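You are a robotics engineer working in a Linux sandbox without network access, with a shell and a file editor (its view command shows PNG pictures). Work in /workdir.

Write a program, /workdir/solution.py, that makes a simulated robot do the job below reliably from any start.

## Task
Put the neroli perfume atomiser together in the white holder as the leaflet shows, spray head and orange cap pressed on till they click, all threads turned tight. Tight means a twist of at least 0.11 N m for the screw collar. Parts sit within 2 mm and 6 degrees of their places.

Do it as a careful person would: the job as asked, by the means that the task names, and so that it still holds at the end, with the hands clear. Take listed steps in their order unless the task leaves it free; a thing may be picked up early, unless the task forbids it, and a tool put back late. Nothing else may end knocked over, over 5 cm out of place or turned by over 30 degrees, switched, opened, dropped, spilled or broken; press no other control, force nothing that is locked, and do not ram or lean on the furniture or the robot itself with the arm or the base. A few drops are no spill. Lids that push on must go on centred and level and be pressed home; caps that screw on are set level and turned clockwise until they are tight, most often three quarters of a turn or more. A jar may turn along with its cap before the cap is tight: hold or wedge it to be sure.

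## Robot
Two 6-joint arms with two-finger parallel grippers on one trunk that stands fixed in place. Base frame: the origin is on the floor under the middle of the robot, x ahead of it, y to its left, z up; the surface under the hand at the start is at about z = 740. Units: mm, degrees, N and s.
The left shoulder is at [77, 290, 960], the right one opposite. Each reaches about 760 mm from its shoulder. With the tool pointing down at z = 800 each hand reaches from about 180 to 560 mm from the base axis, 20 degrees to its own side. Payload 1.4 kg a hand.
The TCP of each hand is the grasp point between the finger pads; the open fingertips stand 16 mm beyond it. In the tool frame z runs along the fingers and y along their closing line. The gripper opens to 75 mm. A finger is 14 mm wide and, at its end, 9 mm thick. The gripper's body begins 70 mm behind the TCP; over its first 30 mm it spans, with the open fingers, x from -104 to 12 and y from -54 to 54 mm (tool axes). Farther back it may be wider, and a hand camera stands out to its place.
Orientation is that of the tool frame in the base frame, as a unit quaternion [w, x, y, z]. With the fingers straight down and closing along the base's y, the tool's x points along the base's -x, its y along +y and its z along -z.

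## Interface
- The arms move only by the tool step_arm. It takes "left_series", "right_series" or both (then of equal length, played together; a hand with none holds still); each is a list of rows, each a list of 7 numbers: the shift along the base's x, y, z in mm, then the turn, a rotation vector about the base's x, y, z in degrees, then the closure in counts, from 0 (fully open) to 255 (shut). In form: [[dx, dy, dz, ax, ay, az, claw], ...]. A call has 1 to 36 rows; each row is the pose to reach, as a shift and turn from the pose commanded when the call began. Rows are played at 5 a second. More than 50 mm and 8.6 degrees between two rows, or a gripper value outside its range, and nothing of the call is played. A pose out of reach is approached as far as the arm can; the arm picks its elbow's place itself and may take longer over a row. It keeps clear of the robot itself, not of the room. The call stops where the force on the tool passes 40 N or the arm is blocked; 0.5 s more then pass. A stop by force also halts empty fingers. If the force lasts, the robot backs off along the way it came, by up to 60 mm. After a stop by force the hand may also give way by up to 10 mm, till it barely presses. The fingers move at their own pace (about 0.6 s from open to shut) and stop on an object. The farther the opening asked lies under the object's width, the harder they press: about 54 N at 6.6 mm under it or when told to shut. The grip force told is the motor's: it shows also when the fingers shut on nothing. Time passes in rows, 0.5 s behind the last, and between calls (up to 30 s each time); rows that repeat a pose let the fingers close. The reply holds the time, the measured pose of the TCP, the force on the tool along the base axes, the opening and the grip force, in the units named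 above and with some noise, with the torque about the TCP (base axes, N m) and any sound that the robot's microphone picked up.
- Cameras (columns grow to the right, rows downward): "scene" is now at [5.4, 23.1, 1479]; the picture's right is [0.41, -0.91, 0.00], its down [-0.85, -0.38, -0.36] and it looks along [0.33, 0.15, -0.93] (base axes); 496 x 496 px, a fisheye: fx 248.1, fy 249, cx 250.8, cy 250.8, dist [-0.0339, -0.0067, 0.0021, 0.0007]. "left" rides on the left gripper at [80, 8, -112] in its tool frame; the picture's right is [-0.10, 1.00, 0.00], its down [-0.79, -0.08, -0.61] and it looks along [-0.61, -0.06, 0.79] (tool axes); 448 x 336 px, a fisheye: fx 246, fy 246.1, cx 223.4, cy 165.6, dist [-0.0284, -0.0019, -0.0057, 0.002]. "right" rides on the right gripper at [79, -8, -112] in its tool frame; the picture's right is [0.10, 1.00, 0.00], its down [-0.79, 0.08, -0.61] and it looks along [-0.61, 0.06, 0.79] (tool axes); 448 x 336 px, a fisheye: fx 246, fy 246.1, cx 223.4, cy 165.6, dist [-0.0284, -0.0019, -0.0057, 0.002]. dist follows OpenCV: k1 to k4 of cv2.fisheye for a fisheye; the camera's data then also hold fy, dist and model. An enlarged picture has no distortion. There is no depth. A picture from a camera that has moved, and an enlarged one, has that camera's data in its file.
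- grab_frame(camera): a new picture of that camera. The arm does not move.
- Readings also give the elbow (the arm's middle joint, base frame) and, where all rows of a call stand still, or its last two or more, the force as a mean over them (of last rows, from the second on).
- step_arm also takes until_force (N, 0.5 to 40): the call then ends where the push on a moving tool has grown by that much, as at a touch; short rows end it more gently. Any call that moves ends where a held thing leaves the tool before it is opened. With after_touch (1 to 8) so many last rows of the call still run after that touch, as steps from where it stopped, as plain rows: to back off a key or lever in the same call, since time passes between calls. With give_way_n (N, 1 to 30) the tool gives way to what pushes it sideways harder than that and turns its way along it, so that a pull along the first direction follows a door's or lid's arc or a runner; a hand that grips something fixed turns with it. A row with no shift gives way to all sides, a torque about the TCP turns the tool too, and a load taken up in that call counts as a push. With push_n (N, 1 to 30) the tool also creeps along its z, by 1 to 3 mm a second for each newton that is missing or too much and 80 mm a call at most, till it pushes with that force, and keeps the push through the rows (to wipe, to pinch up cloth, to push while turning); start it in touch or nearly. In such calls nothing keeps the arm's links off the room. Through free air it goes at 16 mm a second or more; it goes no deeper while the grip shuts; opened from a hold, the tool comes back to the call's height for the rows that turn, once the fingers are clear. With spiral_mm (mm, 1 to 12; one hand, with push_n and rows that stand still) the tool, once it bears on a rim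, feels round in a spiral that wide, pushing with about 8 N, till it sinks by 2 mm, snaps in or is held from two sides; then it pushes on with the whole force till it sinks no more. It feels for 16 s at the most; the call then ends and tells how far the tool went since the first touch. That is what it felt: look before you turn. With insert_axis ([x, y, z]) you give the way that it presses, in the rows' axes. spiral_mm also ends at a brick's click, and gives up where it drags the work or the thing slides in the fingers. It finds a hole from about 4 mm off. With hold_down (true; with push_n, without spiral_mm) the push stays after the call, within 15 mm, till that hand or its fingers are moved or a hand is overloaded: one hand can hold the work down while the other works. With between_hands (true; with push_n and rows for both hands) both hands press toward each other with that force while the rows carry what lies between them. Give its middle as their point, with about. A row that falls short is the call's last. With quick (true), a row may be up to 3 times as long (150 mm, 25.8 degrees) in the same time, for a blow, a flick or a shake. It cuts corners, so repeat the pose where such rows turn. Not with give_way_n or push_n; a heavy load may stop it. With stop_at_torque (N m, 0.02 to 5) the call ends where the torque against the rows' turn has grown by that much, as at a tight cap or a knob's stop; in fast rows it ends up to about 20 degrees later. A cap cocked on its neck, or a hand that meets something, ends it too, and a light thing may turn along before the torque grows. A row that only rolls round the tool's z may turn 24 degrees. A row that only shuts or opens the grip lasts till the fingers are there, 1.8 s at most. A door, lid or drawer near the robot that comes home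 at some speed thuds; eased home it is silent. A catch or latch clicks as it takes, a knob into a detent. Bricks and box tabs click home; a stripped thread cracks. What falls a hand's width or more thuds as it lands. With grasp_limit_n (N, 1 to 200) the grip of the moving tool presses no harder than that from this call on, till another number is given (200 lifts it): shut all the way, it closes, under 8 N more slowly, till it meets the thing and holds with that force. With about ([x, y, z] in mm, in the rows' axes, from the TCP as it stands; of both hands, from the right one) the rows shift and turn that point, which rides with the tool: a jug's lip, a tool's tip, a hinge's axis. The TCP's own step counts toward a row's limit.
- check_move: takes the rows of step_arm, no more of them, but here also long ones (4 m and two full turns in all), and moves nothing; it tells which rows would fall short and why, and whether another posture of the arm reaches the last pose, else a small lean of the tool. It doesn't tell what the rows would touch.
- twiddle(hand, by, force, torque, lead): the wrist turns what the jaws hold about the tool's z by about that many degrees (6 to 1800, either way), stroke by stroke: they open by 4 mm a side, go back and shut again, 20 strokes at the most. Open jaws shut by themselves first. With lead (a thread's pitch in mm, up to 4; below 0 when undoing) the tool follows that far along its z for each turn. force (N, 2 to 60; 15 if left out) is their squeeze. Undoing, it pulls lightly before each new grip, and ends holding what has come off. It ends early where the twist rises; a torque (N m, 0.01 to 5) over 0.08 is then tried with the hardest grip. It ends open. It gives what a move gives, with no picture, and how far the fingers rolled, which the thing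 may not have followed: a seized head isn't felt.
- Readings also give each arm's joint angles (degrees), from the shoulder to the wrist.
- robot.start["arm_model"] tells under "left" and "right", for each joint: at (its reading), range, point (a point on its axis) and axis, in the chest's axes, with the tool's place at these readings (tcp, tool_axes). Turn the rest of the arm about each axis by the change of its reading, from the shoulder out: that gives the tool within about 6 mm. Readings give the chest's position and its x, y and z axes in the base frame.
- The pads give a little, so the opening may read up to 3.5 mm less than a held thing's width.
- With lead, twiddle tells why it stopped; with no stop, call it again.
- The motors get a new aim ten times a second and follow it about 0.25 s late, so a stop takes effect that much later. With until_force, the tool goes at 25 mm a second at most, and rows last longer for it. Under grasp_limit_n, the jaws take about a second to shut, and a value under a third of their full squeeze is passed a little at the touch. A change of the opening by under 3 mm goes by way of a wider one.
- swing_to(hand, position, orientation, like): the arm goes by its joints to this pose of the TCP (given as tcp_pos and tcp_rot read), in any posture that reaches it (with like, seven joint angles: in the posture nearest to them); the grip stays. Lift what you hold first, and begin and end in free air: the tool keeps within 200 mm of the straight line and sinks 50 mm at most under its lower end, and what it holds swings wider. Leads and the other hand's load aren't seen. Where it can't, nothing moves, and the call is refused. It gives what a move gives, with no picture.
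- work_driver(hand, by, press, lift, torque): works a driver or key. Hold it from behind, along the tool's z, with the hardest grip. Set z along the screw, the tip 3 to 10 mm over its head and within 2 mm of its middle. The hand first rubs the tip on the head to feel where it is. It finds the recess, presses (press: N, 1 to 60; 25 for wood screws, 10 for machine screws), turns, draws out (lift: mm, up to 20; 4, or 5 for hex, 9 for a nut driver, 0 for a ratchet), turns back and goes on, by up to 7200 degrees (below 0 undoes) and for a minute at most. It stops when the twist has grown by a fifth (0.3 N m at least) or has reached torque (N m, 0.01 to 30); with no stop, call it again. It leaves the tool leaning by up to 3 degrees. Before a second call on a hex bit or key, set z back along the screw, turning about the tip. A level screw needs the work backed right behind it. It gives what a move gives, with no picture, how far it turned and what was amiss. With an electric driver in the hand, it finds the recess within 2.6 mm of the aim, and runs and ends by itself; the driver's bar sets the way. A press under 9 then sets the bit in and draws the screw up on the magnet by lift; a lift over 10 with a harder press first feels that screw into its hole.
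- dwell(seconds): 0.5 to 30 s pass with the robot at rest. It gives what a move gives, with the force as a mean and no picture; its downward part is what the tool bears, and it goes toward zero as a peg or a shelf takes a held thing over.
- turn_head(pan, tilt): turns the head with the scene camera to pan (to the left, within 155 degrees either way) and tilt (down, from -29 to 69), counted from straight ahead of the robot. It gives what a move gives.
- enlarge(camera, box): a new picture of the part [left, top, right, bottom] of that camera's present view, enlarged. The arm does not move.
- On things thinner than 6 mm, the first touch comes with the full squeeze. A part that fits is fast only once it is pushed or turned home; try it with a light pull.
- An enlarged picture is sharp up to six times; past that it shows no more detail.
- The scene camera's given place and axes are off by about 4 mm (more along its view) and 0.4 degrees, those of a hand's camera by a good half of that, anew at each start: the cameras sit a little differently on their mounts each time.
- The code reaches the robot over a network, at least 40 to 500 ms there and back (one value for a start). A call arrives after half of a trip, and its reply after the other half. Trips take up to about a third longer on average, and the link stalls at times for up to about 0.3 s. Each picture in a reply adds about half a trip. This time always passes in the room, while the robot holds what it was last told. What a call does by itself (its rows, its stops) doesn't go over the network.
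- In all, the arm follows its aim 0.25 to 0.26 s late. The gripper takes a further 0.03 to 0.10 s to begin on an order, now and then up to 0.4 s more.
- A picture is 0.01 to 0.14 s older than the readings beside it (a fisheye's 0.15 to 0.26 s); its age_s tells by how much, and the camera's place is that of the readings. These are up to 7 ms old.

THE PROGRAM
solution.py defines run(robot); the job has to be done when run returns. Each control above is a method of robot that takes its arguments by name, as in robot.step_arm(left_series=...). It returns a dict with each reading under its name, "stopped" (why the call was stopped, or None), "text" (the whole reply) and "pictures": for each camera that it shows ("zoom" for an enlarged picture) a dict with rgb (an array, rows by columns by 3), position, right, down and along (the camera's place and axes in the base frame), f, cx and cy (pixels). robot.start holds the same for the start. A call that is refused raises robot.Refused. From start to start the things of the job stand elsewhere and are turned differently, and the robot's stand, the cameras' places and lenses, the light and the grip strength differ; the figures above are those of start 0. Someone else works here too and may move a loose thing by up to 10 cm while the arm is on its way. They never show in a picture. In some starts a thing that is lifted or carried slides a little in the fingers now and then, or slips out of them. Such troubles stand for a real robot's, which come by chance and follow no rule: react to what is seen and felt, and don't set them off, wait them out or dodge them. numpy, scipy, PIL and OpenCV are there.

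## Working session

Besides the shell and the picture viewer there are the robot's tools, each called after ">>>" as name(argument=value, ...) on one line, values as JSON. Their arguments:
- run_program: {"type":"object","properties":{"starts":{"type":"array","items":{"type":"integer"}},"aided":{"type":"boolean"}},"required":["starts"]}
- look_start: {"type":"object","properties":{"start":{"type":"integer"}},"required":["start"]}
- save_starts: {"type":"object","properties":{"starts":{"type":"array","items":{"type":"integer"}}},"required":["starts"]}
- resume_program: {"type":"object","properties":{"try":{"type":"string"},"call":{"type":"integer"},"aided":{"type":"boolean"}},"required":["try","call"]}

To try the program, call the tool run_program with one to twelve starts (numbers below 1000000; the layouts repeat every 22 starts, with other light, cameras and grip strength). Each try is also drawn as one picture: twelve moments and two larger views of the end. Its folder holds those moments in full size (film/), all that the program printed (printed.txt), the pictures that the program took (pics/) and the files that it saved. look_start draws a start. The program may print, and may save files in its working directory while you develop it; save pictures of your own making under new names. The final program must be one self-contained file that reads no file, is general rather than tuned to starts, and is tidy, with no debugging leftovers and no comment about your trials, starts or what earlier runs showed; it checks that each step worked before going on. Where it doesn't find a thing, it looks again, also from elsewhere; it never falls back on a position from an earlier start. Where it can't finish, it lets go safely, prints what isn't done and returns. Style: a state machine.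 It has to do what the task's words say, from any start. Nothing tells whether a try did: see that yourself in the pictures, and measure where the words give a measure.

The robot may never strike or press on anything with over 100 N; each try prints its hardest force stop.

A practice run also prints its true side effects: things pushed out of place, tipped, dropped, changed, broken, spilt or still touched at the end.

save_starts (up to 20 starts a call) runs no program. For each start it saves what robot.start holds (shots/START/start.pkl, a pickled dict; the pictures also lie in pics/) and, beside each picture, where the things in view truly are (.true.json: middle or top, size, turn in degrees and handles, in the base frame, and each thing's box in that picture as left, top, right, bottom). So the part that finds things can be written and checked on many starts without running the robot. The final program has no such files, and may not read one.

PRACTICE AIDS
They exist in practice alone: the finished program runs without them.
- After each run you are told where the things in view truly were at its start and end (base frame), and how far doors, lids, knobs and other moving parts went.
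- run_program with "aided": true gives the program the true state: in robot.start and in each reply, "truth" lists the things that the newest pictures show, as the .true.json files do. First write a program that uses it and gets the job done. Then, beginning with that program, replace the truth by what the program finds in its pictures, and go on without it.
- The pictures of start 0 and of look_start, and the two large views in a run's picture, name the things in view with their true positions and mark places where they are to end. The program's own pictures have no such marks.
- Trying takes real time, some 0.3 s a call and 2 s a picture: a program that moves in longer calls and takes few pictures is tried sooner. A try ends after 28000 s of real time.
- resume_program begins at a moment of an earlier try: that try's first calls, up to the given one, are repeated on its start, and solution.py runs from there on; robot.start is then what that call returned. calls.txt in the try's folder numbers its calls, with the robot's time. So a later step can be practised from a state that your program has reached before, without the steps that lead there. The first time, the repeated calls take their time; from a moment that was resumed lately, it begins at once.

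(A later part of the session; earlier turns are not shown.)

```bash
cd /workdir; cat src/f_hand.py src/g_plan.py
```

```text
# ---------------------------------------------------------------- a hand: where it truly is, its moves, its camera

class Trouble(Exception):
    """A step did not come out as it should."""


class Hopeless(Exception):
    """The job can't be finished."""


def claw_for(width):
    return float(np.clip(255 * (1 - width / 75), 0, 255))


def way_between(side, start, end, shares):
    """Poses on a way that sweeps round the arm's base and keeps the wrist's roll inside its range."""
    base = arm_base(side)
    parts = []
    for tool in (start, end):
        bearing = heading(tool[:3, 3] - base)
        yaw = wrap(heading(tool[:3, 1]) - 90 - bearing)
        parts.append((np.r_[turn(-Z * bearing) @ (tool[:3, 3] - base), bearing, yaw], turn(-Z * (bearing + yaw)) @ tool[:3, :3]))
    (first, first_rest), (last, last_rest) = parts
    rest = turn_vector(last_rest @ first_rest.T)
    poses = []
    for share in shares:
        *place, bearing, yaw = first + share * (last - first)
        poses.append(pose(base + turn(Z * bearing) @ place, turn(Z * (bearing + yaw)) @ turn(share * rest) @ first_rest))
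    return poses


def gap_between(a, b):
    """Distance (mm) and angle (degrees) between two poses."""
    return np.linalg.norm(a[:3, 3] - b[:3, 3]), np.linalg.norm(turn_vector(a[:3, :3] @ b[:3, :3].T))


class Hand:
    """One arm. A Kalman filter, fed by its camera, tracks how far the tool lies from its readings."""

    # Joint offsets, shift and turn of the arm's base, shift and turn of the tool, and errors that come and go.
    SIGMAS = np.r_[[1.3] * 3, [2.2] * 3, 9, 9, 3, 0.4, 0.4, 0.8, [1.5] * 3, [0.4] * 3, [1.2] * 3, [0.3] * 3]
    # By how many degrees each joint trails its command.
    FRICTION = np.array([0.17, 0.32, 0.24, 0.2, 0.1, 0.12])
    # The torque (N m) that a joint gives for each degree it trails.
    STIFFNESS = np.radians([80, 80, 80, 10, 10, 10])

    def __init__(self, robot, side):
        self.robot, self.side = robot, side
        self.errors, self.spread = np.zeros(24), variances(*self.SIGMAS)
        self.reading = self.held = self.grip = self.held_width = None
        self.clicked = False
        self.note(robot.start)
        self.command, self.claw, self.push = self.reading, 0.0, 0.0
        self.sag, self.drag = np.zeros(6), np.zeros(6)
        self.lens = Picture(robot.start["pictures"][side])
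        self.given_mount = self.mount = inverse(self.reading) @ self.lens.pose
        self.anchored = False
        self.shunned = []

    @property
    def holding(self):
        return self.held is not None and self.grip_force > 2 and abs(self.width - self.held_width) < 2.5

    def note(self, reply):
        w, x, y, z = reply[self.side + "_tcp_rot"]
        self.moved_to(pose(reply[self.side + "_tcp_pos"], Rotation.from_quat([x, y, z, w]).as_matrix()))
        self.width, self.grip_force = reply[self.side + "_width"], reply[self.side + "_grip_force"]
        self.force = np.array(reply[self.side + "_contact_force"], float)
        self.torque = np.array(reply[self.side + "_torque"], float)
        self.clicked |= any(sound in reply.get("text", "") for sound in ("heard: snap", "heard: click"))
        return reply

    def moved_to(self, reading):
        if self.reading is not None:
            distance, angle = gap_between(reading, self.reading)
            keep = np.r_[np.ones(18), np.full(6, np.exp(-(distance + 3 * angle) / 120))]
            self.errors = keep * self.errors
            self.spread = self.spread * np.outer(keep, keep) + np.diag((1 - keep ** 2) * self.SIGMAS ** 2)
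        self.reading = reading

    def effects(self, reading):
        """The shift and turn of the tool, in the base's axes, that each error causes."""
        lever = adjoint(pose(reading[:3, 3] - arm_base(self.side)))
        return np.c_[joint_effects(self.side, reading), lever, np.kron(np.eye(2), reading[:3, :3]), np.eye(6)]

    @property
    def tool(self):
        error = self.effects(self.reading) @ self.errors
        return pose(self.reading[:3, 3] + error[:3], turn(error[3:]) @ self.reading[:3, :3])

    def reading_at(self, tool):
        reading = tool
        for _ in range(3):
            error = self.effects(reading) @ self.errors
            reading = pose(tool[:3, 3] - error[:3], turn(-error[3:]) @ tool[:3, :3])
        return reading

    def step(self, rows, **options):
        return self.note(self.robot.step_arm(**{self.side + "_series": np.array(rows).tolist()}, **options))

    def play(self, readings, push=None, **options):
        """Go through these poses, given as the readings would tell them.

        Each joint's command leads by its sag, its friction and what makes the tool push down by so many newtons.
        Without a push the hand is in free air, and its sag is learnt from where it comes to rest.
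        """
        start, last, commands = self.command, self.reading, []
        pushes = np.interp(np.arange(len(readings)), [-1, min(3, len(readings) - 1)], [self.push, push or 0])
        for goal, self.push in zip(readings, pushes):
            joints = joint_effects(self.side, goal)
            share = np.clip(joint_turns(joints, last, goal) / 0.2, -1, 1)
            self.drag, last = self.drag + np.abs(share) * (np.sign(share) * self.FRICTION - self.drag), goal
            load = -self.push * np.degrees(joints[2]) / 1000 / self.STIFFNESS
            self.command = with_joints_turned(self.side, goal, self.sag + self.drag + load)
            commands.append(self.command)
        distance, angle = gap_between(start, commands[0])
        commands[:0] = way_between(self.side, start, commands[0], np.linspace(0, 1, int(max(distance / 40, angle / 7)) + 2)[1:-1])
        try:
            reply = self.step([[*(command[:3, 3] - start[:3, 3]), *turn_vector(command[:3, :3] @ start[:3, :3].T), self.claw]
                               for command in commands], **options)
        except self.robot.Refused as refusal:
            self.command = start
            raise Trouble(f"a move was refused: {refusal}") from refusal
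        pressing = push is None and self.force[2] > 4 and (self.reading - last)[2, 3] > 2
        halted = reply["stopped"] or "out of reach" in reply["text"]
        astray = push is None and not halted and gap_between(self.reading, last)[0] > 30
        if "commanded pose is now the measured one" in reply["text"]:
            self.command, self.push, self.drag = self.reading, 0.0, np.zeros(6)
        elif halted or (astray and not pressing):
            self.command, self.push, self.drag = with_joints_turned(self.side, self.reading, self.sag), 0.0, np.zeros(6)
        elif push is None and not pressing:
            lag = self.drag + joint_turns(joints, self.reading, last)
            self.drag = np.clip(lag, -self.FRICTION, self.FRICTION)
            sag = self.sag + 0.7 * (lag - self.drag)
            self.sag = np.clip(sag, -2, 2)
            self.command = with_joints_turned(self.side, self.command, self.sag - sag)
        if pressing or astray:
            raise Trouble(f"the {self.side} hand met something on its way")
        if self.held and not self.holding:
            raise Trouble(f"the {self.held.name} slipped in the fingers")
        return reply

    def follow(self, tools, **options):
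        return self.play([self.reading_at(tool) for tool in tools], **options)

    def stay(self, push=None, **options):
        return self.play([self.reading] * (2 + int(abs(self.push - (push or 0)) / 3)), push, **options)

    def move(self, goal, pace=40.0, **options):
        """Move smoothly to a true pose, by at most pace mm a row."""
        end = self.reading_at(goal)
        probe = way_between(self.side, self.reading, end, np.linspace(0, 1, 7))
        steps = np.array([gap_between(a, b) for a, b in zip(probe, probe[1:])]).max(axis=0) * 6
        count = int(1.5 * max(steps[0] / pace, steps[1] / 7.0)) + 1
        shares = np.arange(1, count + 1) / count
        readings = way_between(self.side, self.reading, end, shares ** 2 * (3 - 2 * shares))
        reply = self.play(readings[:24], **options)
        return reply if reply["stopped"] or count <= 24 else self.move(goal, pace, **options)

    def reach(self, goal, within=3.0, pace=40.0, tries=4):
        """Move through free air till the tool is so near the goal; its height counts half, and a degree as 1.5 mm."""
        for _ in range(tries):
            miss = np.linalg.norm((goal[:3, 3] - self.tool[:3, 3]) * (1, 1, 0.5))
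            if max(miss, 1.5 * gap_between(goal, self.tool)[1]) < within:
                return
            reply = self.move(goal, pace)
            if reply["stopped"]:
                raise Trouble(f"the {self.side} hand was stopped on its way")

    def lower(self, goal, step=6.0, urge=0.0):
        """Go straight down to the goal in short steps that take out sideways errors; a stall is urged with so many N."""
        stalls = 0
        for _ in range(int((self.tool[2, 3] - goal[2, 3]) / step) + 9):
            above = self.tool[2, 3] - goal[2, 3]
            if above < 1.2:
                break
            reply = self.move(raised(goal, max(0, above - step)), pace=6, push=urge * stalls, until_force=12)
            stalls = stalls + 1 if above - (self.tool[2, 3] - goal[2, 3]) < 0.25 * min(step, above) else 0
            if reply["stopped"] or stalls > 1:
                break

    def lift(self, height):
        """Go straight up, slowly at first."""
        start = self.tool
        for _ in range(int(height / 20) + 5):
            done = self.tool[2, 3] - start[2, 3]
            if done > height - 2:
                break
            self.move(way_up(self.side, start, min(height, done + (10 if done < 5 else 24)))[1], pace=8)

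    def open(self, width):
        self.held = None
        if self.push:
            self.stay(push=0)
        self.claw = claw_for(width)
        self.step([[0] * 6 + [self.claw]] * 3)

    def shut(self, squeeze):
        self.claw = claw_for(0)
        for _ in range(4):
            self.step([[0] * 6 + [self.claw]] * 3, grasp_limit_n=squeeze)
            if self.grip_force > 0.5 * squeeze:
                break

    def picture(self, points, margin):
        """An enlarged picture around these points of the camera's frame, or None if they are out of view."""
        pixels = self.lens.project(points)
        size = np.array([self.lens.width, self.lens.height])
        spare = margin * self.lens.focal[0] / np.linalg.norm(points, axis=1).min()
        low, high = np.maximum(pixels.min(axis=0) - spare, 0), np.minimum(pixels.max(axis=0) + spare, size)
        if (high - low).min() < 12:
            return None
        half = np.clip((high - low).max() / 2, 40, size.min() / 2)
        middle = np.clip((low + high) / 2, half, size - half)
        box = [int(value) for value in (*(middle - half), *(middle + half))]
        picture = Picture(self.robot.enlarge(camera=self.side, box=box)["pictures"]["zoom"])
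        self.moved_to(picture.pose @ inverse(self.given_mount))
        return picture

    def close_up(self, point):
        """An enlarged picture round a point of the base frame, with the camera's true pose."""
        picture = self.picture(carry(inverse(self.tool @ self.mount), [point]), 70)
        if picture is not None:
            picture.pose = self.tool @ self.mount
        return picture

    def overview(self):
        pictures = [self.picture(np.array([(side, -0.7, 1), (0, 0.3, 1)]), 0) for side in (-1, 1)]
        for picture in pictures:
            picture.pose = self.tool @ self.mount
        return Survey(pictures)

    def calibrate(self):
        """Find the camera's true place on the hand from the outline of the open fingers."""
        outline, given = finger_outline(self.width), inverse(self.given_mount)
        picture = self.picture(carry(given, np.array(outline.lines).reshape(-1, 3)), 3)
        frames = [given @ pose(depth * unit(self.given_mount[:3, 3])) for depth in (-6, -3, 0, 3, 6)]
        spread = adjoint(given) @ variances(2.5, 2.5, 2.5, 0.3, 0.3, 0.3) @ adjoint(given).T
        fits = [fit_shape([picture], outline, frame, near(given, spread), reaches=(5, 3, 2, 2))
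                for frame in search_shape(picture, outline, frames, 8, count=2)]
        best = max(fits, key=lambda fit: fit.support)
        if best.support > 0.5:
            self.mount = inverse(best.frame)

    def blockers(self, places, thing):
        """All that may hide the thing from the camera."""
        from_tool = inverse(self.mount)
        from_base = inverse(self.tool @ self.mount)
        found = [(FINGER_SOLIDS[sign], from_tool @ pose(Y * sign * self.width / 2), 1.0) for sign in (-1, 1)]
        found += [(other.shape, from_base @ place, 0.8) for other, place in places.items() if other not in (thing, self.held)]
        if self.held not in (None, thing):
            found.append((self.held.shape, from_tool @ self.grip, 1.0))
        return found

    def learn(self, slope, before, change, information):
        """Update the filter from a fit that moved a thing by change, whose covariance was before."""
        gain = self.spread @ slope.T @ np.linalg.inv(before)
        after = np.linalg.inv(np.linalg.inv(before) + information)
        self.errors = self.errors + gain @ change
        self.spread = self.spread - gain @ (before - after) @ gain.T

    def look_at(self, thing, places, doubt, picture=None, least=0.45, enough=0, fallen=False):
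        """Fit a thing that stands near its known place, with that covariance; its place, or None if it isn't seen.

        If not enough points of its edges can be in view, the known place stands.
        """
        def expected():
            slope = -adjoint(pose(-self.tool[:3, 3]) @ places[thing]) @ self.effects(self.reading)
            before = slope @ self.spread @ slope.T + doubt
            return inverse(self.tool @ self.mount) @ places[thing], slope, before
        frame, slope, before = expected()
        window = float(np.clip(3 * np.sqrt(np.linalg.eigvalsh(before[:3, :3]).max()), 4, 55))
        picture = picture or self.picture(carry(frame, thing.corners()), window)
        if picture is None:
            return None
        frame, slope, before = expected()
        blockers = self.blockers(places, thing)
        if len(visible_edges(picture, thing.shape, frame, blockers)[0]) < enough:
            return places[thing]
        fit = best_fit(picture, thing, frame, before, window, blockers)
        if fit.support < least:
            return None
        self.learn(slope, before, twist_of(inverse(frame) @ fit.frame), fit.information)
        picture.pose = self.tool @ self.mount
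        return right_way_round(picture, thing, picture.pose @ fit.frame) if fallen else picture.pose @ fit.frame

    def look_at_held(self, places, picture=None):
        """Measure how the held thing sits in the fingers, where it may have slid; whether it was seen there."""
        frame = inverse(self.mount) @ self.grip
        spread = adjoint(self.grip) @ variances(2.5, 0.8, 3, 1.2, 4, 1.2) @ adjoint(self.grip).T
< truncated lines 293-314 >
...r, blockers, reaches) for start in starts]
        best = max(fits, key=lambda fit: fit.support - 0.005 * np.square(prior(fit.frame)).sum())
        if best.support > 0.62:
            break
    return best


# ---------------------------------------------------------------- choosing a hand and a grip

LEANS = (0, 8, 15, 22, 29, 35, 40, 45, 51)
BACKWARD_LEANS = (-38, -33, -26, -14)
CARRY_Z = 868.0
SPARE = 7.0

# A grip on a part: the hand's yaw from where the part faces, its lean, and whether it takes only the part's upper side.
Grip = collections.namedtuple("Grip", "yaw lean shallow")
# A hand takes the part with a grip and, with a yaw and a lean, fits it or else sets it down on a spot of the table.
Plan = collections.namedtuple("Plan", "cost hand grip yaw lean spot")


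def tips_level(axes):
    """How high the lowest point of the fingertips is over the TCP."""
    return min((axes @ (x, 0, FINGER_TIP_Z))[2] for x in (FINGER_NEAR_X, FINGER_LEVELS[0][1]))


def tool_on(part, place, yaw, lean):
    """The tool's pose that grips the upright part at this place."""
    axes = hand_axes(yaw, lean)
    pad = axes @ (1 + max(lean, 0) / 30, 0, FINGER_TIP_Z - part.pad_depth)
    return pose(place[:3, 3] + (-pad[0], -pad[1], part.tip_height - tips_level(axes)), axes)


def tool_for(part, place, grip):
    """The tool's pose for this grip on the part, however that lies."""
    if stands(place):
        return tool_on(part, place, facing(place) + grip.yaw, grip.lean)
    axes = hand_axes(facing(place) + grip.yaw, grip.lean)
    point = carry(place, Z * part.hold) - axes[:, 2] * (FINGER_TIP_Z - part.pad_depth)
    point += axes[:, 1] * (axes[:, 1] @ (carry(place, part.middle) - point))
    low, high = part.levels(place)
    point[2] = max(point[2], low + 3.5 - tips_level(axes), grip.shallow * (high - 13 - tips_level(axes)))
    return pose(point, axes)


def grip_widths(part, place, tool):
    """The least and the greatest width at which these fingers may stop on the part."""
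    line = place[:3, :3].T @ tool[:3, 1]
    along = int(np.abs(line).argmax())
    widest = (2 * part.half_size[0], 2 * part.half_size[1], np.ptp(part.span))[along]
    if part.period or along == 2:
        return widest, widest
    return part.grip_width, part.grip_width if stands(place) else widest


class Clearance:
    """How high things stand at each spot of the table: for sure, and then perhaps within a few margins.

    The head sees the other things from one side only, so that they seem longer along its line of sight than they are.
    """

    MARGINS = (2, 6, 12, 22)
    ALONG_SIGHT = cell_of([GRID + reach * unit(GRID) for reach in (-18, 0, 18)])

    def __init__(self, others, places):
        known = np.zeros_like(others)
        for thing, place in places.items():
            for block in blocks_of(thing):
                points = carry(place, block)
                outline = cv2.convexHull(cell_of(points)[:, ::-1].astype(np.int32))
                known = np.maximum(known, cv2.fillConvexPoly(np.zeros_like(known), outline, float(points[:, 2].max())))
        sure = np.maximum(others[self.ALONG_SIGHT[..., 0], self.ALONG_SIGHT[..., 1]].min(axis=0), np.minimum(others, TABLE_Z + 24))
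        self.maps = np.array([np.maximum(known, sure)]
                             + [cv2.dilate(np.maximum(known, others), disc(margin / CELL)) for margin in self.MARGINS])

    def gaps(self, points):
        """For each map, the least height of these points over what is below them."""
        cells = cell_of(points)
        return (points[:, 2] - self.maps[:, cells[:, 0], cells[:, 1]]).min(axis=1)

    def cost(self, tool, width):
        """A price for how near the hand comes to things; the farther from the TCP, the less sure is a point's height."""
        points = hand_points(round(width))
        placed = carry(tool, points) - 0.04 * np.outer(np.hypot(points[:, 0], points[:, 2]), Z)
        return float(np.array([100, 22, 12, 4, 0.7]) @ (self.gaps(placed) < 1.5))

    def hidden_share(self, eye, points):
        """The share of the points that things on the table hide from the eye."""
        rays = points[:, None] + (eye - points)[:, None] * np.linspace(0.04, 0.9, 30)[None, :, None]
        cells = cell_of(rays)
        return float((rays[..., 2] < self.maps[0][cells[..., 0], cells[..., 1]] - 1).any(axis=1).mean())


def posture_cost(side, tools):
    room = min(posture(side, tool)[2] for tool in tools)
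    return 50 / room if room > 3 else 150 - room


def view_pose(side, tool):
    """A pose back along the fingers from this one, at carrying height."""
    return eased(side, tool, lambda view: view @ pose(Z * max(CARRY_Z + 20 - view[2, 3], 40) / view[2, 2]))


def set_down_pose(part, held, yaw, lean, spot):
    """The tool's pose in which the part, held like this, touches the table at the spot."""
    return part.resting(hand_axes(yaw, lean) @ held[:3, :3], spot) @ inverse(held)


def pitch_of(held, lean):
    """By how much more a hand must lean to hold the part upright; None if it holds the part by its ends."""
    axis = hand_axes(0, lean) @ held[:3, 2]
    return None if abs(axis[1]) > 0.7 else np.degrees(np.arctan2(axis[0], axis[2]))


class Planner:
    """Chooses how to bring a part to the work: at once, or by way of a spot where it is set down a better way."""

    DETOUR = 6.0

    def __init__(self, hands, part, places, fitted, others, spots):
        self.hands, self.part, self.holder = hands, part, places[HOLDER]
        rest = {thing: place for thing, place in places.items() if thing is not part}
        self.on_table = Clearance(others, rest)
        self.at_work = Clearance(others, {thing: place for thing, place in rest.items() if thing not in fitted})
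        away = np.linalg.norm(spots - self.holder[:2, 3], axis=1)
        cells = cell_of(spots)
        crowded = cv2.dilate(self.on_table.maps[-1], disc(20 / CELL))[cells[:, 0], cells[:, 1]] > TABLE_Z + 1
        self.spots = spots[(away > 100) & (away < 330) & ~crowded]

    @staticmethod
    def cost(hand, tool, width, clearance, lift, seen=None):
        """The price of a pose of the hand, from which it must be able to rise by lift and to see some points."""
        askew = wrap(heading(tool[:3, 1]) - 90 - heading(tool[:3, 3] - arm_base(hand.side)))
        if abs(askew) > 120:
            return 1000.0
        cost = posture_cost(hand.side, [tool, raised(tool, lift)]) + (askew / 70) ** 2
        if cost < 100:
            cost += min(posture_cost(hand.side, [raised(tool, max(lift, CARRY_Z - tool[2, 3]))]), 8) / 2
            gaps = (gap_between(tool, shunned) for shunned in hand.shunned)
            cost += sum(6 * np.exp(-(angle / 20) ** 2) for distance, angle in gaps if distance < 190)
            cost += clearance.cost(tool, width + 2 * SPARE)
            if seen is not None:
                cost += 8 * clearance.hidden_share(carry(raised(tool, 15), hand.mount[:3, 3]), seen)
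        return cost

    def picks(self, place, leans, step=12, clearance=None):
        """For each hand, lean and kind of grip on the part, the cheapest grip: its cost, hand, grip, tool and width."""
        part = self.part
        if lies(place):
            kinds = [(0,), (180,)] + ([(90, 270)] if np.ptp(part.span) < 55 else [])
        else:
            kinds = [(90, 270), (0, 180)] if part.period else [range(0, 360, step)]
        seen = carry(place, part.corners() * (0.9, 0.9, 0) + Z * (part.span[1] / 3 if stands(place) else part.hold))
        depths = (False, True) if lies(place) and part is FLASK else (False,)
        for hand, lean, yaws, shallow in itertools.product(self.hands, leans, kinds, depths):
            options = []
            for grip in (Grip(yaw, lean, shallow) for yaw in yaws):
                tool = tool_for(part, place, grip)
                width = grip_widths(part, place, tool)[1]
                cost = self.cost(hand, tool, width, clearance or self.on_table, np.abs(part.span).max() + 15, seen)
                options.append((cost + 3 * shallow, hand, grip, tool, width))
            yield min(options, key=lambda option: option[0])

    def easiest(self, place):
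        return min(self.picks(place, LEANS, 6), key=lambda option: option[0])

    def fit(self, hand, held, width, lean, step=12):
        """The cheapest yaw for fitting the part, held like this, and its cost."""
        part = self.part
        yaws = range(0, 360, step)
        if part.period:
            yaws = heading(self.holder[:3, 0]) - heading(hand_axes(0, lean) @ held[:3, 0]) + np.array([0, 180])
        rim = carry(self.holder, HOLDER.corners()[4:] + 2 * Z)
        options = []
        for yaw in yaws:
            axes = hand_axes(yaw, lean)
            tool = pose(self.holder[:3, 3] + Z * part.seat - axes @ held[:3, 3], axes)
            options.append((self.cost(hand, tool, width, self.at_work, part.clear - part.seat + 15, rim), yaw))
        cost, yaw = min(options)
        return cost + ((lean - 15) / 16) ** 2 + 1.2 * max(abs(lean) - 38, 0) + 4 * (part is FLASK and width < 40), yaw

    def direct(self, place, leans=LEANS + BACKWARD_LEANS[:2], step=12):
        """Plans that take the part from this place straight to the work."""
        for cost, hand, grip, tool, width in self.picks(place, leans, step):
            held = inverse(tool) @ place
            pitch = pitch_of(held, grip.lean)
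            if cost < 500 and pitch is not None and -40 < grip.lean + pitch < 54:
                extra, yaw = self.fit(hand, held, width, grip.lean + pitch, step)
                yield Plan(cost + extra, hand, grip, yaw, grip.lean + pitch, None)

    def turns(self, held, lean):
        """The leans that set the part down at rest, no less upright than it is; each with the lean that the hand may take."""
        pitch = pitch_of(held, lean)
        if pitch is None:
            return [(lean, lean)]
        aims = [aim for aim in (0, 90, -90, 180) if abs(aim) < abs(pitch) + 45 and (aim or self.part is not PUMP)]
        leans = [lean + wrap(pitch - aim) for aim in aims]
        return [(exact, np.clip(exact, -34, 50)) for exact in leans if -47 < exact < 63]

    def remainder(self, place):
        """Roughly what the job will still cost with the part at rest like this."""
        if stands(place) or self.part is PUMP:
            leans = (15, 29) if stands(place) else (-38, 51)
            return min((plan.cost for plan in self.direct(place, leans, 36)), default=1000)
        costs = [cost for cost, _, grip, tool, _ in self.picks(place, (-33, 45, 51), 36)
                 if any(abs(exact - grip.lean) > 45 for exact, _ in self.turns(inverse(tool) @ place, grip.lean))]
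        return min(costs, default=1000) + (self.DETOUR + 6) * (1 if lies(place) else 2)

    def set_downs(self, hand, held, width, lean):
        """For some yaws of a hand that leans so, the cheapest spot: its cost, the yaw and the spot."""
        base = arm_base(hand.side)[:2]
        spots = [spot for spot in self.spots if 220 < np.linalg.norm(spot - base) < 520]
        for askew in range(-100, 101, 25):
            options = []
            for spot in spots:
                yaw = heading(spot - base) + askew
                cost = self.cost(hand, set_down_pose(self.part, held, yaw, lean, spot), width, self.on_table, 60)
                options.append((cost + np.linalg.norm(spot - self.holder[:2, 3]) / 150, yaw, spot))
            yield from sorted(options, key=lambda option: option[0])[:2]

    def detours(self, place):
        """Plans that set the part down on the table first."""
        openings = []
        for cost, hand, grip, tool, width in self.picks(place, LEANS + BACKWARD_LEANS, 6):
            held = inverse(tool) @ place
            for exact, lean in self.turns(held, grip.lean):
                tilt = angle_between(hand_axes(0, exact) @ held[:3, 2], Z)
                cost_so_far = cost + abs(exact - lean) / 4 + (lean / 40) ** 2
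                openings.append((cost_so_far + tilt / 7, cost_so_far, hand, grip, held, width, exact, lean, round(tilt / 90)))
        openings.sort(key=lambda opening: opening[0])
        tried = collections.Counter()
        for _, cost, hand, grip, held, width, exact, lean, quarter_turns in openings:
            tried[quarter_turns] += 1
            if tried[quarter_turns] <= 3:
                for extra, yaw, spot in self.set_downs(hand, held, width, lean):
                    if extra < 100:
                        rest = self.part.resting(hand_axes(yaw, exact) @ held[:3, :3], spot)
                        yield Plan(cost + extra + self.DETOUR + self.remainder(rest), hand, grip, yaw, lean, spot)

    def best(self, place):
        """The cheapest plan for the part at this place, on the table or on the work."""
        if stands(place) and np.linalg.norm((place - self.holder)[:2, 3]) < 8:
            plans = [Plan(cost + ((grip.lean - 15) / 16) ** 2, hand, grip, facing(place) + grip.yaw, grip.lean, None)
                     for cost, hand, grip, _, _ in self.picks(place, LEANS, clearance=self.at_work)]
        else:
            plans = list(self.direct(place))
            if min((plan.cost for plan in plans), default=1000) > 2 * self.DETOUR:
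                plans += [*self.direct(place, step=4), *self.detours(place)]
        return min(plans, key=lambda plan: plan.cost, default=None)

    def view_of_work(self, hand):
        """A pose from which the hand's camera has the holder well in view."""
        rim = carry(self.holder, HOLDER.corners()[4:] + 2 * Z)
        tools = [tool_on(COLLAR, raised(self.holder, 60), yaw, lean) for yaw in range(0, 360, 12) for lean in (15, 29, 40)]
        return view_pose(hand.side, min(tools, key=lambda tool: self.cost(hand, tool, 59, self.at_work, 60, rim)))

    def search_pose(self, hand, target, askew):
        """A pose high over the table from which the hand's camera looks aslant at the target."""
        yaw = heading(target - arm_base(hand.side)) + askew
        return eased(hand.side, pose(np.r_[target[:2], CARRY_Z + 60] - turn(Z * yaw) @ (120, 0, 0), hand_axes(yaw, 15)))


def stroke_yaws(hand, place, lean, first, clearance):
    """The yaws, clockwise from the first, through which the hand can turn the collar."""
    yaws = []
    for yaw in first - np.arange(0, 151, 5):
        tool = tool_on(COLLAR, place, yaw, lean)
        if posture(hand.side, hand.reading_at(tool))[2] < 14 or clearance.cost(tool, 40) > 10:
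            break
        yaws.append(yaw)
    return yaws


def plan_strokes(hand, place, clearance):
    """The lean and the yaws of a long stroke for screwing the collar."""
    bearing = heading(place[:3, 3] - arm_base(hand.side))
    options = [(lean, stroke_yaws(hand, place, lean, bearing + first, clearance))
               for lean in LEANS[1:-1] for first in (75, 60, 45, 30, 15, 0)]
    return max(options, key=lambda option: len(option[1]) - option[0] / 3)
```

```bash
cd /workdir; cat src/h_job.py; cat exp/r1.py; echo ------; cat exp/r2.py
```

```text
# ---------------------------------------------------------------- the job

FIXED = variances(0.01, 0.01, 0.01, 0.01, 0.01, 0.01)
TIGHT, PITCH = 0.2, 3.0


def parked(side, work_bearing=0.0):
    """A pose out of the head's view of the work; within the robot's own width, unless the work lies on this side."""
    yaw = SIDES[side] * (34 + np.clip(SIDES[side] * work_bearing, 0, 40))
    return pose(arm_base(side) + turn(Z * yaw) @ (195, 0, 60), hand_axes(yaw))


class Job:
    """The state machine. Each state is a method that returns the name of the next."""

    def __init__(self, robot):
        self.robot = robot
        self.hands = [Hand(robot, side) for side in SIDES]
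        self.lookout = Lookout(robot)
        self.todo = list(PARTS)
        self.places, self.others, self.spots = {}, None, None
        self.hand = self.choice = self.in_the_way = self.stand_home = None
        # The parts that have been let go, with where that was, and the spots where a part was wrongly seen.
        self.fallen, self.misses = {}, []
        self.fastened = False
        self.attempts = collections.Counter()

    @property
    def part(self):
        return self.in_the_way or self.todo[0]

    @property
    def fitted(self):
        return [part for part in PARTS if part not in self.todo]

    @property
    def axis(self):
        """Where the present part is to go on."""
        return self.places[PUMP if self.part in (COLLAR, HEAD) else HOLDER][:2, 3]

    def on_work(self, place):
        return stands(place) and np.linalg.norm(place[:2, 3] - self.axis) < 8

    def attempt(self, what, limit):
        """Count a try at something for the present part; how many there were before."""
        self.attempts[self.part, what] += 1
        if self.attempts[self.part, what] > limit:
            raise Hopeless(f"{limit} tries to {what} the {self.part.name} failed")
        return self.attempts[self.part, what] - 1

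    def clearance(self, *without):
        return Clearance(self.others, {thing: place for thing, place in self.places.items() if thing not in without})

    def planner(self, part=None, places=None):
        return Planner(self.hands, part or self.part, places or self.places, self.fitted, self.others, self.spots)

    def clearing_plan(self):
        """A plan that shifts the empty stand a little, if that makes the present part much easier to take."""
        stand, place, mover = self.places[STAND], self.places[self.part], self.planner(STAND)
        limit = self.planner().easiest(place)[0] - 10
        cost, hand, grip, tool, width = mover.easiest(stand)
        foot = np.array(list(itertools.product(range(-32, 33, 8), range(-32, 33, 8), [3])))
        plans = []
        for angle in range(0, 360, 30) if cost < limit else ():
            spot = self.stand_home + turn(Z * angle) @ (32, 0, 0)
            shift = pose(spot - stand[:3, 3])
            if mover.on_table.gaps(carry(shift @ stand, foot))[2] > 0:
                after = self.planner(places={**self.places, STAND: shift @ stand}).easiest(place)[0]
                plans.append(Plan(after + max(cost, mover.cost(hand, shift @ tool, width, mover.on_table, 70)) / 2,
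                                  hand, grip, facing(stand) + grip.yaw, grip.lean, spot))
        return min((plan for plan in plans if plan.cost < limit), key=lambda plan: plan.cost, default=None)

    # ---- moves

    def travel(self, goal, within=3.0):
        """Go to the goal, over all that stands in the way."""
        hand = self.hand
        points = hand_points(round(hand.width))
        if hand.held:
            points = np.r_[points, carry(hand.grip, np.concatenate(blocks_of(hand.held)))]
        clearance, start = self.clearance(hand.held), hand.tool
        distance, angle = gap_between(start, goal)
        far = distance > 200 and not hand.held
        level, pace, margin = 0.0, 20.0 if hand.held else 40.0, min(8 + distance / 10 + angle / 5, 27)
        for tool in way_between(hand.side, start, goal, np.linspace(0, 1, 25)):
            placed = carry(tool, points)
            lowest = placed[:, 2].min()
            lack = max(min(margin - clearance.gaps(placed)[3 + (margin > 20)], CARRY_Z + 25 - lowest), far * (CARRY_Z - lowest))
            if lack > 0:
                level = max(level, tool[2, 3] + lack)
        if level > min(start[2, 3], goal[2, 3]):
            up, down = (way_up(hand.side, tool, max(0, level - tool[2, 3])) for tool in (start, goal))
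            for tool in up + down[::-1]:
                if max(gap_between(tool, hand.tool)) > 6:
                    hand.reach(tool, within=3.5, pace=pace, tries=2)
        hand.reach(goal, within, pace)

    def park(self):
        if self.hand is not None:
            self.travel(parked(self.hand.side, heading(self.places[HOLDER][:3, 3])), within=25)
        self.hand = None

    def take_up(self, hand):
        """Work with this hand. Its first look is at its own fingers and the holder, which ties its readings to the table."""
        if hand is not self.hand:
            self.park()
        self.hand = hand
        if hand.width < 70:
            hand.open(75)
        if not hand.anchored:
            self.travel(self.planner().view_of_work(hand), within=10)
            hand.calibrate()
            self.see_holder()
            hand.anchored = True

    def let_go(self):
        """Open the fingers and lift them clear of the part between them."""
        hand = self.hand
        top = hand.held.levels(hand.tool @ hand.grip)[1] if hand.held else self.part.levels(self.places[self.part])[1]
        hand.open(hand.width + 2 * SPARE)
        hand.lift(top + 12 - hand.tool[2, 3] - tips_level(hand.tool[:3, :3]))

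    def aligned(self, height, shift=(0, 0)):
        """The tool's pose that holds the part upright on the axis of the work, this high over the holder."""
        hand, holder = self.hand, self.places[HOLDER]
        axes = hand_axes(self.choice.yaw, self.choice.lean)
        axes = turn_between(axes @ hand.grip[:3, 2], Z) @ axes
        if self.part.period:
            axes = turn(Z * wrap(heading(holder[:3, 0]) - heading(axes @ hand.grip[:3, 0]), 180)) @ axes
        return pose(np.r_[self.axis + shift, holder[2, 3] + height] - axes @ hand.grip[:3, 3], axes)

    def stroke(self, yaws):
        """Turn the gripped collar clockwise through these yaws, the last way to its seat in steps; whether it is tight."""
        hand, place = self.hand, self.places[COLLAR]
        tools = [about(place[:3, 3], turn(Z * (yaw - yaws[0]))) @ hand.tool for yaw in yaws]
        loose = (place[2, 3] - self.places[HOLDER][2, 3] - COLLAR.seat - 0.7) / PITCH * 360
        swift = max(1, sum(yaws[0] - yaw < loose for yaw in yaws))
        hand.follow(tools[:swift], push=3)
        for tool in tools[swift:]:
            before = hand.torque[2]
            hand.follow([tool] * 3, push=2)
            if hand.torque[2] > TIGHT and before > 0.75 * TIGHT:
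                return True
        return False

    # ---- looks

    def see_holder(self):
        if self.hand.look_at(HOLDER, self.places, FIXED) is None:
            raise Trouble("the holder isn't seen")

    def see_held(self, picture=None):
        if not self.hand.look_at_held(self.places, picture):
            raise Trouble(f"the {self.part.name} isn't seen in the fingers")

    def see_work(self):
        """Measure the held part and the work below it; how far the part is off the work's axis, and how high."""
        hand, part = self.hand, self.part
        self.see_holder()
        points = carry(hand.grip, part.corners())
        if part in (COLLAR, HEAD):
            points = np.r_[points, carry(inverse(hand.tool) @ self.places[PUMP], PUMP.corners() * (1, 1, 0) + 5 * Z)]
        picture = hand.picture(carry(inverse(hand.mount), points), 6)
        self.see_held(picture)
        if part in (COLLAR, HEAD):
            pump = hand.look_at(PUMP, self.places, variances(0.6, 0.6, 0.2, 0.2, 0.2, 0.1), picture, enough=80)
            if pump is not None:
                self.places[PUMP] = upright((*pump[:2, 3], self.places[PUMP][2, 3]))
        place = (hand.tool @ hand.grip)[:3, 3]
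        return np.linalg.norm(place[:2] - self.axis), place[2] - self.places[HOLDER][2, 3]

    def see_fitted(self):
        """How high over the holder the part sits on the work, or None if it isn't seen there."""
        part = self.part
        self.see_holder()
        for doubt in (variances(0.5, 0.5, 3, 0.7, 0.7, 0.7), variances(1.5, 1.5, 6, 4, 4, 3)):
            place = self.hand.look_at(part, self.places, doubt, least=0.4)
            if place is not None and part.seat - 4 < place[2, 3] - self.places[HOLDER][2, 3] < part.caught + 7:
                self.places[part][2, 3] = place[2, 3]
                return place[2, 3] - self.places[HOLDER][2, 3]
        return None

    def find(self, part, camera, middles):
        """Look closely at these spots for the part; whether it was found."""
        known = {thing: place for thing, place in self.places.items() if thing is not part}
        best = ({}, 0.33)
        for middle in middles:
            picture = camera.close_up(middle)
            if picture is not None:
                found, worth = locate_part(picture, part, middle, known, part in self.fallen)
                worth *= nearness(middle[:2], self.fallen.get(part, self.places[HOLDER][:3, 3]))
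                worth *= 0.7 ** sum(thing is part and np.linalg.norm(spot - middle[:2]) < 30 for thing, spot in self.misses)
                best = max(best, (found, worth), key=lambda option: option[1])
                if worth > 0.6:
                    break
        self.places.update(best[0])
        return part in best[0]

    def find_among(self, part, camera, overview):
        around = self.fallen.get(part, self.places[HOLDER][:3, 3])
        return self.find(part, camera, overview.candidates(part, around, part in self.fallen))

    def find_again(self, part):
        """Whether the part is still at its place, as far as the head can see that place."""
        if part not in self.places:
            return False
        place = self.places[part]
        outline = carry(place, part.corners() * (1, 1, 0) + Z * part.span[1] / 2)
        if self.clearance(part, STAND).hidden_share(self.lookout.lens.pose[:3, 3], outline) > 0.25:
            return True
        if not self.find(part, self.lookout, [outline.mean(axis=0)]):
            del self.places[part]
        return part in self.places

    # ---- states

    def start(self):
        for hand in self.hands:
            hand.reach(parked(hand.side), within=25)
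        holder = self.lookout.find_holder()
        if holder is None:
            self.attempt("find the holder for", 2)
            return "start"
        self.places[HOLDER] = holder
        for hand in self.hands:
            hand.reach(parked(hand.side, heading(holder[:3, 3])), within=25)
        return "survey"

    def survey(self):
        """With the arms out of the way, find all parts that are still to be fitted."""
        self.in_the_way = None
        self.attempt("find", 16)
        self.park()
        self.lookout.face(self.places[HOLDER][:3, 3])
        missing = [part for part in self.todo if not self.find_again(part)]
        if PUMP in self.fitted and self.find_again(STAND) and self.stand_home is None:
            self.stand_home = self.places[STAND][:3, 3].copy()
        overview = self.lookout.overview()
        for part in missing:
            self.find_among(part, self.lookout, overview)
        self.others, self.spots = overview.heights(self.places, self.hands), overview.bare_spots()
        return "plan" if self.part in self.places else "search"

    def search(self):
        """Look for the part from other places with a hand's camera, and where the parked arm hid the table."""
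        part, holder = self.part, self.places[HOLDER][:3, 3]
        count = self.attempt("search for", 9)
        self.fallen.setdefault(part, holder)
        target = (holder, self.fallen[part], holder + turn(Z * 120 * (count // 3)) @ (130, 0, 0))[count % 3]
        self.take_up(min(self.hands, key=lambda hand: np.linalg.norm(target - arm_base(hand.side))))
        self.travel(self.planner().search_pose(self.hand, target, (50, -50)[count % 2]), within=15)
        for camera in (self.hand, self.lookout):
            if self.find_among(part, camera, camera.overview()):
                self.others = self.others_without(part)
                return "plan"
        return "search"

    def others_without(self, part):
        """The map of heights, less what this part was taken for while it was unknown."""
        near_part = np.linalg.norm(GRID - carry(self.places[part], part.middle)[:2], axis=2) < np.ptp(part.span) / 2 + 25
        return np.where(near_part & (self.others < TABLE_Z + 100), np.float32(TABLE_Z), self.others)

    def plan(self):
        before = self.attempt("reach", 16)
        self.choice = self.planner().best(self.places[self.part])
        log('plan', self.choice and (self.choice.cost, self.choice.hand.side, *self.choice[2:]), 'tilt', tilt_of(self.places[self.part]))
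        if self.choice and self.choice.cost > 20 and before < 4 and STAND in self.places and self.stand_home is not None:
            clearing = self.clearing_plan()
            log('clearing', clearing and (clearing.cost, clearing.hand.side, *clearing[2:]))
            if clearing:
                self.choice, self.in_the_way = clearing, STAND
        if self.choice is None or self.choice.cost > 260:
            raise Hopeless(f"no hand can take the {self.part.name} where it is")
        self.take_up(self.choice.hand)
        return "approach"

    def approach(self):
        """Come over the part, and measure it from high up and from close by."""
        hand, part, grip = self.hand, self.part, self.choice.grip
        self.travel(view_pose(hand.side, tool_for(part, self.places[part], grip)), within=10)
        for unsure in (8, 2):
            expected = self.places[part]
            rise, lean = (0.3, 0.1) if not lies(expected) and not self.on_work(expected) else (unsure / 3, unsure / 2)
            place = hand.look_at(part, self.places, doubt_of(expected, unsure, unsure, rise, lean, lean, unsure),
                                 enough=40 * (unsure < 8), fallen=part in self.fallen)
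            if place is None:
                self.misses.append((part, carry(self.places.pop(part), part.middle)[:2]))
                raise Trouble(f"the {part.name} isn't where it was seen")
            if stands(place) and stands(expected) and not self.on_work(expected):
                place = upright((*place[:2, 3], expected[2, 3]), facing(place))
                if part is PUMP:
                    self.places[STAND][:2, 3] = place[:2, 3]
            self.places[part] = place
            if angle_between(place[:3, 2], expected[:3, 2]) > 45:
                return "plan"
            tool = tool_for(part, place, grip)
            hover = raised(tool, part.levels(place)[1] + 10 - tool[2, 3] - tips_level(tool[:3, :3]))
            if unsure == 8:
                hand.open(grip_widths(part, place, tool)[1] + 2 * SPARE)
                self.travel(hover, within=2.5)
        hand.reach(hover, within=2.5)
        return "grasp"

    def grasp(self):
        hand, part, place = self.hand, self.part, self.places[self.part]
        goal = tool_for(part, place, self.choice.grip)
        narrowest, widest = grip_widths(part, place, goal)
        hand.lower(goal)
        log('at grasp', twist_of(inverse(goal) @ hand.tool))
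        if hand.tool[2, 3] > goal[2, 3] + max(4, 0.5 * part.pad_depth):
            raise Trouble(f"the fingers met something beside the {part.name}")
        hand.shut(part.squeeze)
        if not narrowest - 3.5 < hand.width < widest + 1.6:
            raise Trouble(f"the fingers didn't close on the {part.name}")
        hand.held, hand.grip, hand.held_width, hand.clicked = part, inverse(hand.tool) @ place, hand.width, False
        hand.grip[1, 3] -= carry(hand.grip, part.middle)[1]
        self.see_held()
        if self.on_work(place):
            return "judge"
        hand.lift(14 - part.span[0] * stands(place))
        return "carry" if self.choice.spot is None else "set_down"

    def set_down(self):
        """Put the part on the chosen spot of the table."""
        hand, part, choice = self.hand, self.part, self.choice
        self.travel(raised(set_down_pose(part, hand.grip, choice.yaw, choice.lean, choice.spot), 25))
        hand.look_at_held(self.places)
        hand.lower(raised(set_down_pose(part, hand.grip, choice.yaw, choice.lean, choice.spot), -6), step=4)
        self.places[part] = hand.tool @ hand.grip
        if part is not STAND:
            self.fallen[part] = carry(self.places[part], part.middle)
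        log('set down', part.levels(self.places[part]), tilt_of(self.places[part]))
        self.let_go()
        return "survey"

    def carry(self):
        self.travel(self.aligned(self.part.clear + 12))
        self.see_work()
        return "insert"

    def insert(self):
        """Lower the part onto the work; each new try aims a little differently."""
        hand, part = self.hand, self.part
        before = self.attempt("insert", 26)
        if before % 9 == 8 and part is not PUMP:
            return "put_aside"
        shift = turn(Z * (self.choice.yaw + 144 * before))[:2, 0] * 0.2 * (before % 9)
        above = self.aligned(part.entry + 4, shift)
        if hand.tool[2, 3] > above[2, 3] + 10:
            hand.reach(self.aligned(part.clear + 5), within=2, pace=10, tries=3)
            hand.lower(above)
        hand.reach(above, within=1.2, pace=10, tries=3)
        self.see_work()
        log('hover', twist_of(inverse(self.places[HOLDER]) @ hand.tool @ hand.grip))
        hand.reach(self.aligned(part.entry + 2.5, shift), within=0.9, pace=10)
        hand.lower(self.aligned(part.seat - 0.5, shift), step=3.5, urge=1.5)
        hand.stay(push=1)
        return "judge"

    def judge(self):
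        """See whether the held part has entered its fit."""
        part = self.part
        off, height = self.see_work()
        log('inserted', off, twist_of(inverse(self.places[HOLDER]) @ self.hand.tool @ self.hand.grip), 'pump', twist_of(inverse(self.places[HOLDER]) @ self.places.get(PUMP, np.eye(4)))[:2])
        if not self.hand.clicked and (height > part.caught or off > (4 if part is FLASK else 1.8) + 0.2 * self.attempts[part, "insert"]):
            return "back_off"
        self.places[part], self.fastened = raised(self.places[HOLDER], height), part in (FLASK, PUMP)
        return {COLLAR: "screw", HEAD: "press", CAP: "press"}.get(part, "release")

    def back_off(self):
        """Lift the part straight off the work, for another try."""
        hand, part = self.hand, self.part
        place = (hand.tool @ hand.grip)[:3, 3]
        height = part.clear if np.linalg.norm(place[:2] - self.axis) > 5 else part.entry
        hand.stay(push=0)
        hand.lift(max(self.places[HOLDER][2, 3] + height + 5 - place[2], 4))
        return "insert"

    def screw(self):
        """Turn the collar, stroke by stroke, till it is down on its seat and the twist has risen."""
        hand, place, now_lean = self.hand, self.places[COLLAR], self.choice.lean
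        hand.held = None
        clearance = self.clearance(*self.fitted, COLLAR)
        lean, yaws = plan_strokes(hand, place, clearance)
        if len(yaws) < 3:
            raise Hopeless("there is no room to turn the collar")
        log('strokes', lean, yaws[0], yaws[-1])
        now = stroke_yaws(hand, place, now_lean, self.choice.yaw, clearance) or [self.choice.yaw]
        for _ in range(6 + 300 // len(yaws)):
            tight = self.stroke(now)
            hand.open(40)
            height = self.see_fitted()
            log('stroke', tight, height, self.robot.truth.get('screw collar', {}).get('yaw'), self.robot.truth.get('screw collar', {}).get('centre'))
            if tight and height is not None and height < COLLAR.seat + 1.2:
                self.fastened = True
                return "release"
            yaw = heading(hand.tool[:3, 1]) - 90
            back = wrap(yaws[0] - yaw - 60) + 60
            shares = np.linspace(0, 1, int(np.hypot(back, lean - now_lean) / 7) + 3)[1:]
            hand.follow([tool_on(COLLAR, place, yaw + back * share, now_lean + (lean - now_lean) * share) for share in shares])
            now_lean, now = lean, yaws
            hand.reach(tool_on(COLLAR, place, yaws[0], lean), within=2, tries=2)
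            hand.shut(COLLAR.squeeze)
            if abs(hand.width - COLLAR.grip_width) > 4:
                raise Trouble("the fingers didn't close on the collar")
        raise Trouble("the collar doesn't get tight")

    def press(self):
        """Push harder, step by step, till the part clicks."""
        hand, start = self.hand, self.hand.reading
        for push in (7, 11, 15, 19, 23):
            if hand.clicked or np.linalg.norm((hand.reading - start)[:2, 3]) > 2 + push / 4:
                break
            if hand.play([start] * 5, push=push)["stopped"]:
                break
        hand.stay(push=1)
        log('pressed', push, hand.clicked)
        self.fastened = hand.clicked
        return "release" if self.fastened else "back_off"

    def release(self):
        self.let_go()
        return "verify"

    def verify(self):
        """With the fingers clear, see that the part sits on its seat."""
        part = self.part
        height = self.see_fitted()
        log('placed', part.name, height)
        if height is None:
            self.fallen[part] = self.places.pop(part)[:3, 3]
            return "survey"
        if height > part.seat + 2.6 or not (self.fastened or part in (FLASK, PUMP)):
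            return "plan"
        self.todo.pop(0)
        self.fastened = False
        for hand in self.hands:
            hand.shunned.clear()
        return "survey" if self.todo else "finish"

    def regain(self):
        """Get clear after a trouble, and go on from what can be seen and felt."""
        hand, part = self.hand, self.part
        self.attempt("recover", 14)
        if hand is None:
            return "survey" if HOLDER in self.places else "start"
        hand.shunned.append(hand.tool)
        if hand.holding and not hand.clicked:
            hand.stay(push=0)
            hand.lift(30)
            if self.attempt("carry", 6) == 0 or part in (PUMP, STAND):
                return "carry" if self.choice.spot is None else "set_down"
            return "put_aside"
        self.fastened |= hand.holding
        over_work = np.linalg.norm(hand.tool[:2, 3] - self.axis) < 35 and hand.anchored
        if hand.held or hand.width < 70:
            self.fallen[part] = hand.tool[:3, 3]
        if hand.held:
            self.places.pop(part, None)
        hand.open(hand.width + 2 * SPARE if hand.held or hand.grip_force > 2 else hand.width)
        hand.lift(max(CARRY_Z + 20 - hand.tool[2, 3], 20))
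        if over_work and part in self.fallen:
            self.places[part] = raised(self.places[HOLDER], part.seat + 2)
            return "verify"
        return "survey"

    def put_aside(self):
        """Choose a bare spot of the table for the held part."""
        hand, planner = self.hand, self.planner()
        lean = self.choice.grip.lean
        options = list(planner.set_downs(hand, hand.grip, hand.width, lean))
        if not options:
            raise Hopeless(f"there is no room to put the {self.part.name} down")
        _, yaw, spot = min(options, key=lambda option: option[0])
        self.choice = self.choice._replace(yaw=yaw, lean=lean, spot=spot)
        return "set_down"

    def finish(self):
        self.park()
        return None
def run(robot):
    REC[0]=robot=Rec(robot)
    job=Job(robot); state='start'
    try:
        while state:
            checkpoint(job,state)
            try: state=getattr(job,state)()
            except Trouble as e: log('TROUBLE',e); print(robot.n,str(e)[:70]); state='regain'
    except Hopeless as e: print(robot.n,'HOPELESS',e); log('HOPELESS',e)
    except Exception: log(traceback.format_exc()); print(traceback.format_exc()[-200:])
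------
ORBIT=True
def orbit(job):
    hand,part=job.hand,job.part; REC[0].tag='orbit '+part.name
    hand.open(75); top=job.places[part]
    b=heading(top[:3,3]-arm_base(hand.side))
    for yaw,lean in ((-85,15),(-45,30),(0,8),(0,38),(45,30),(85,15)):
        t=raised(tool_on(part,top,b+yaw,lean),part.span[1]-part.tip_height+14)
        if posture(hand.side,t)[2]<10: continue
        hand.reach(t,within=8); z=job.places[part][2,3]; job.see_fitted(); job.places[part][2,3]=z
def run(robot):
    REC[0]=robot=Rec(robot)
    job=Job(robot); state='start'
    try:
        while state:
            checkpoint(job,state)
            try:
                was=state; part=job.todo and job.part; state=getattr(job,state)()
                if ORBIT and was=='release': job.todo.insert(0,part); orbit(job); job.todo.pop(0)
            except Trouble as e: log('TROUBLE',e); print(robot.n,e); state='regain'
    except Hopeless as e: print(robot.n,'HOPELESS',e); log('HOPELESS',e)
    except Exception: print(traceback.format_exc()[-700:])
```

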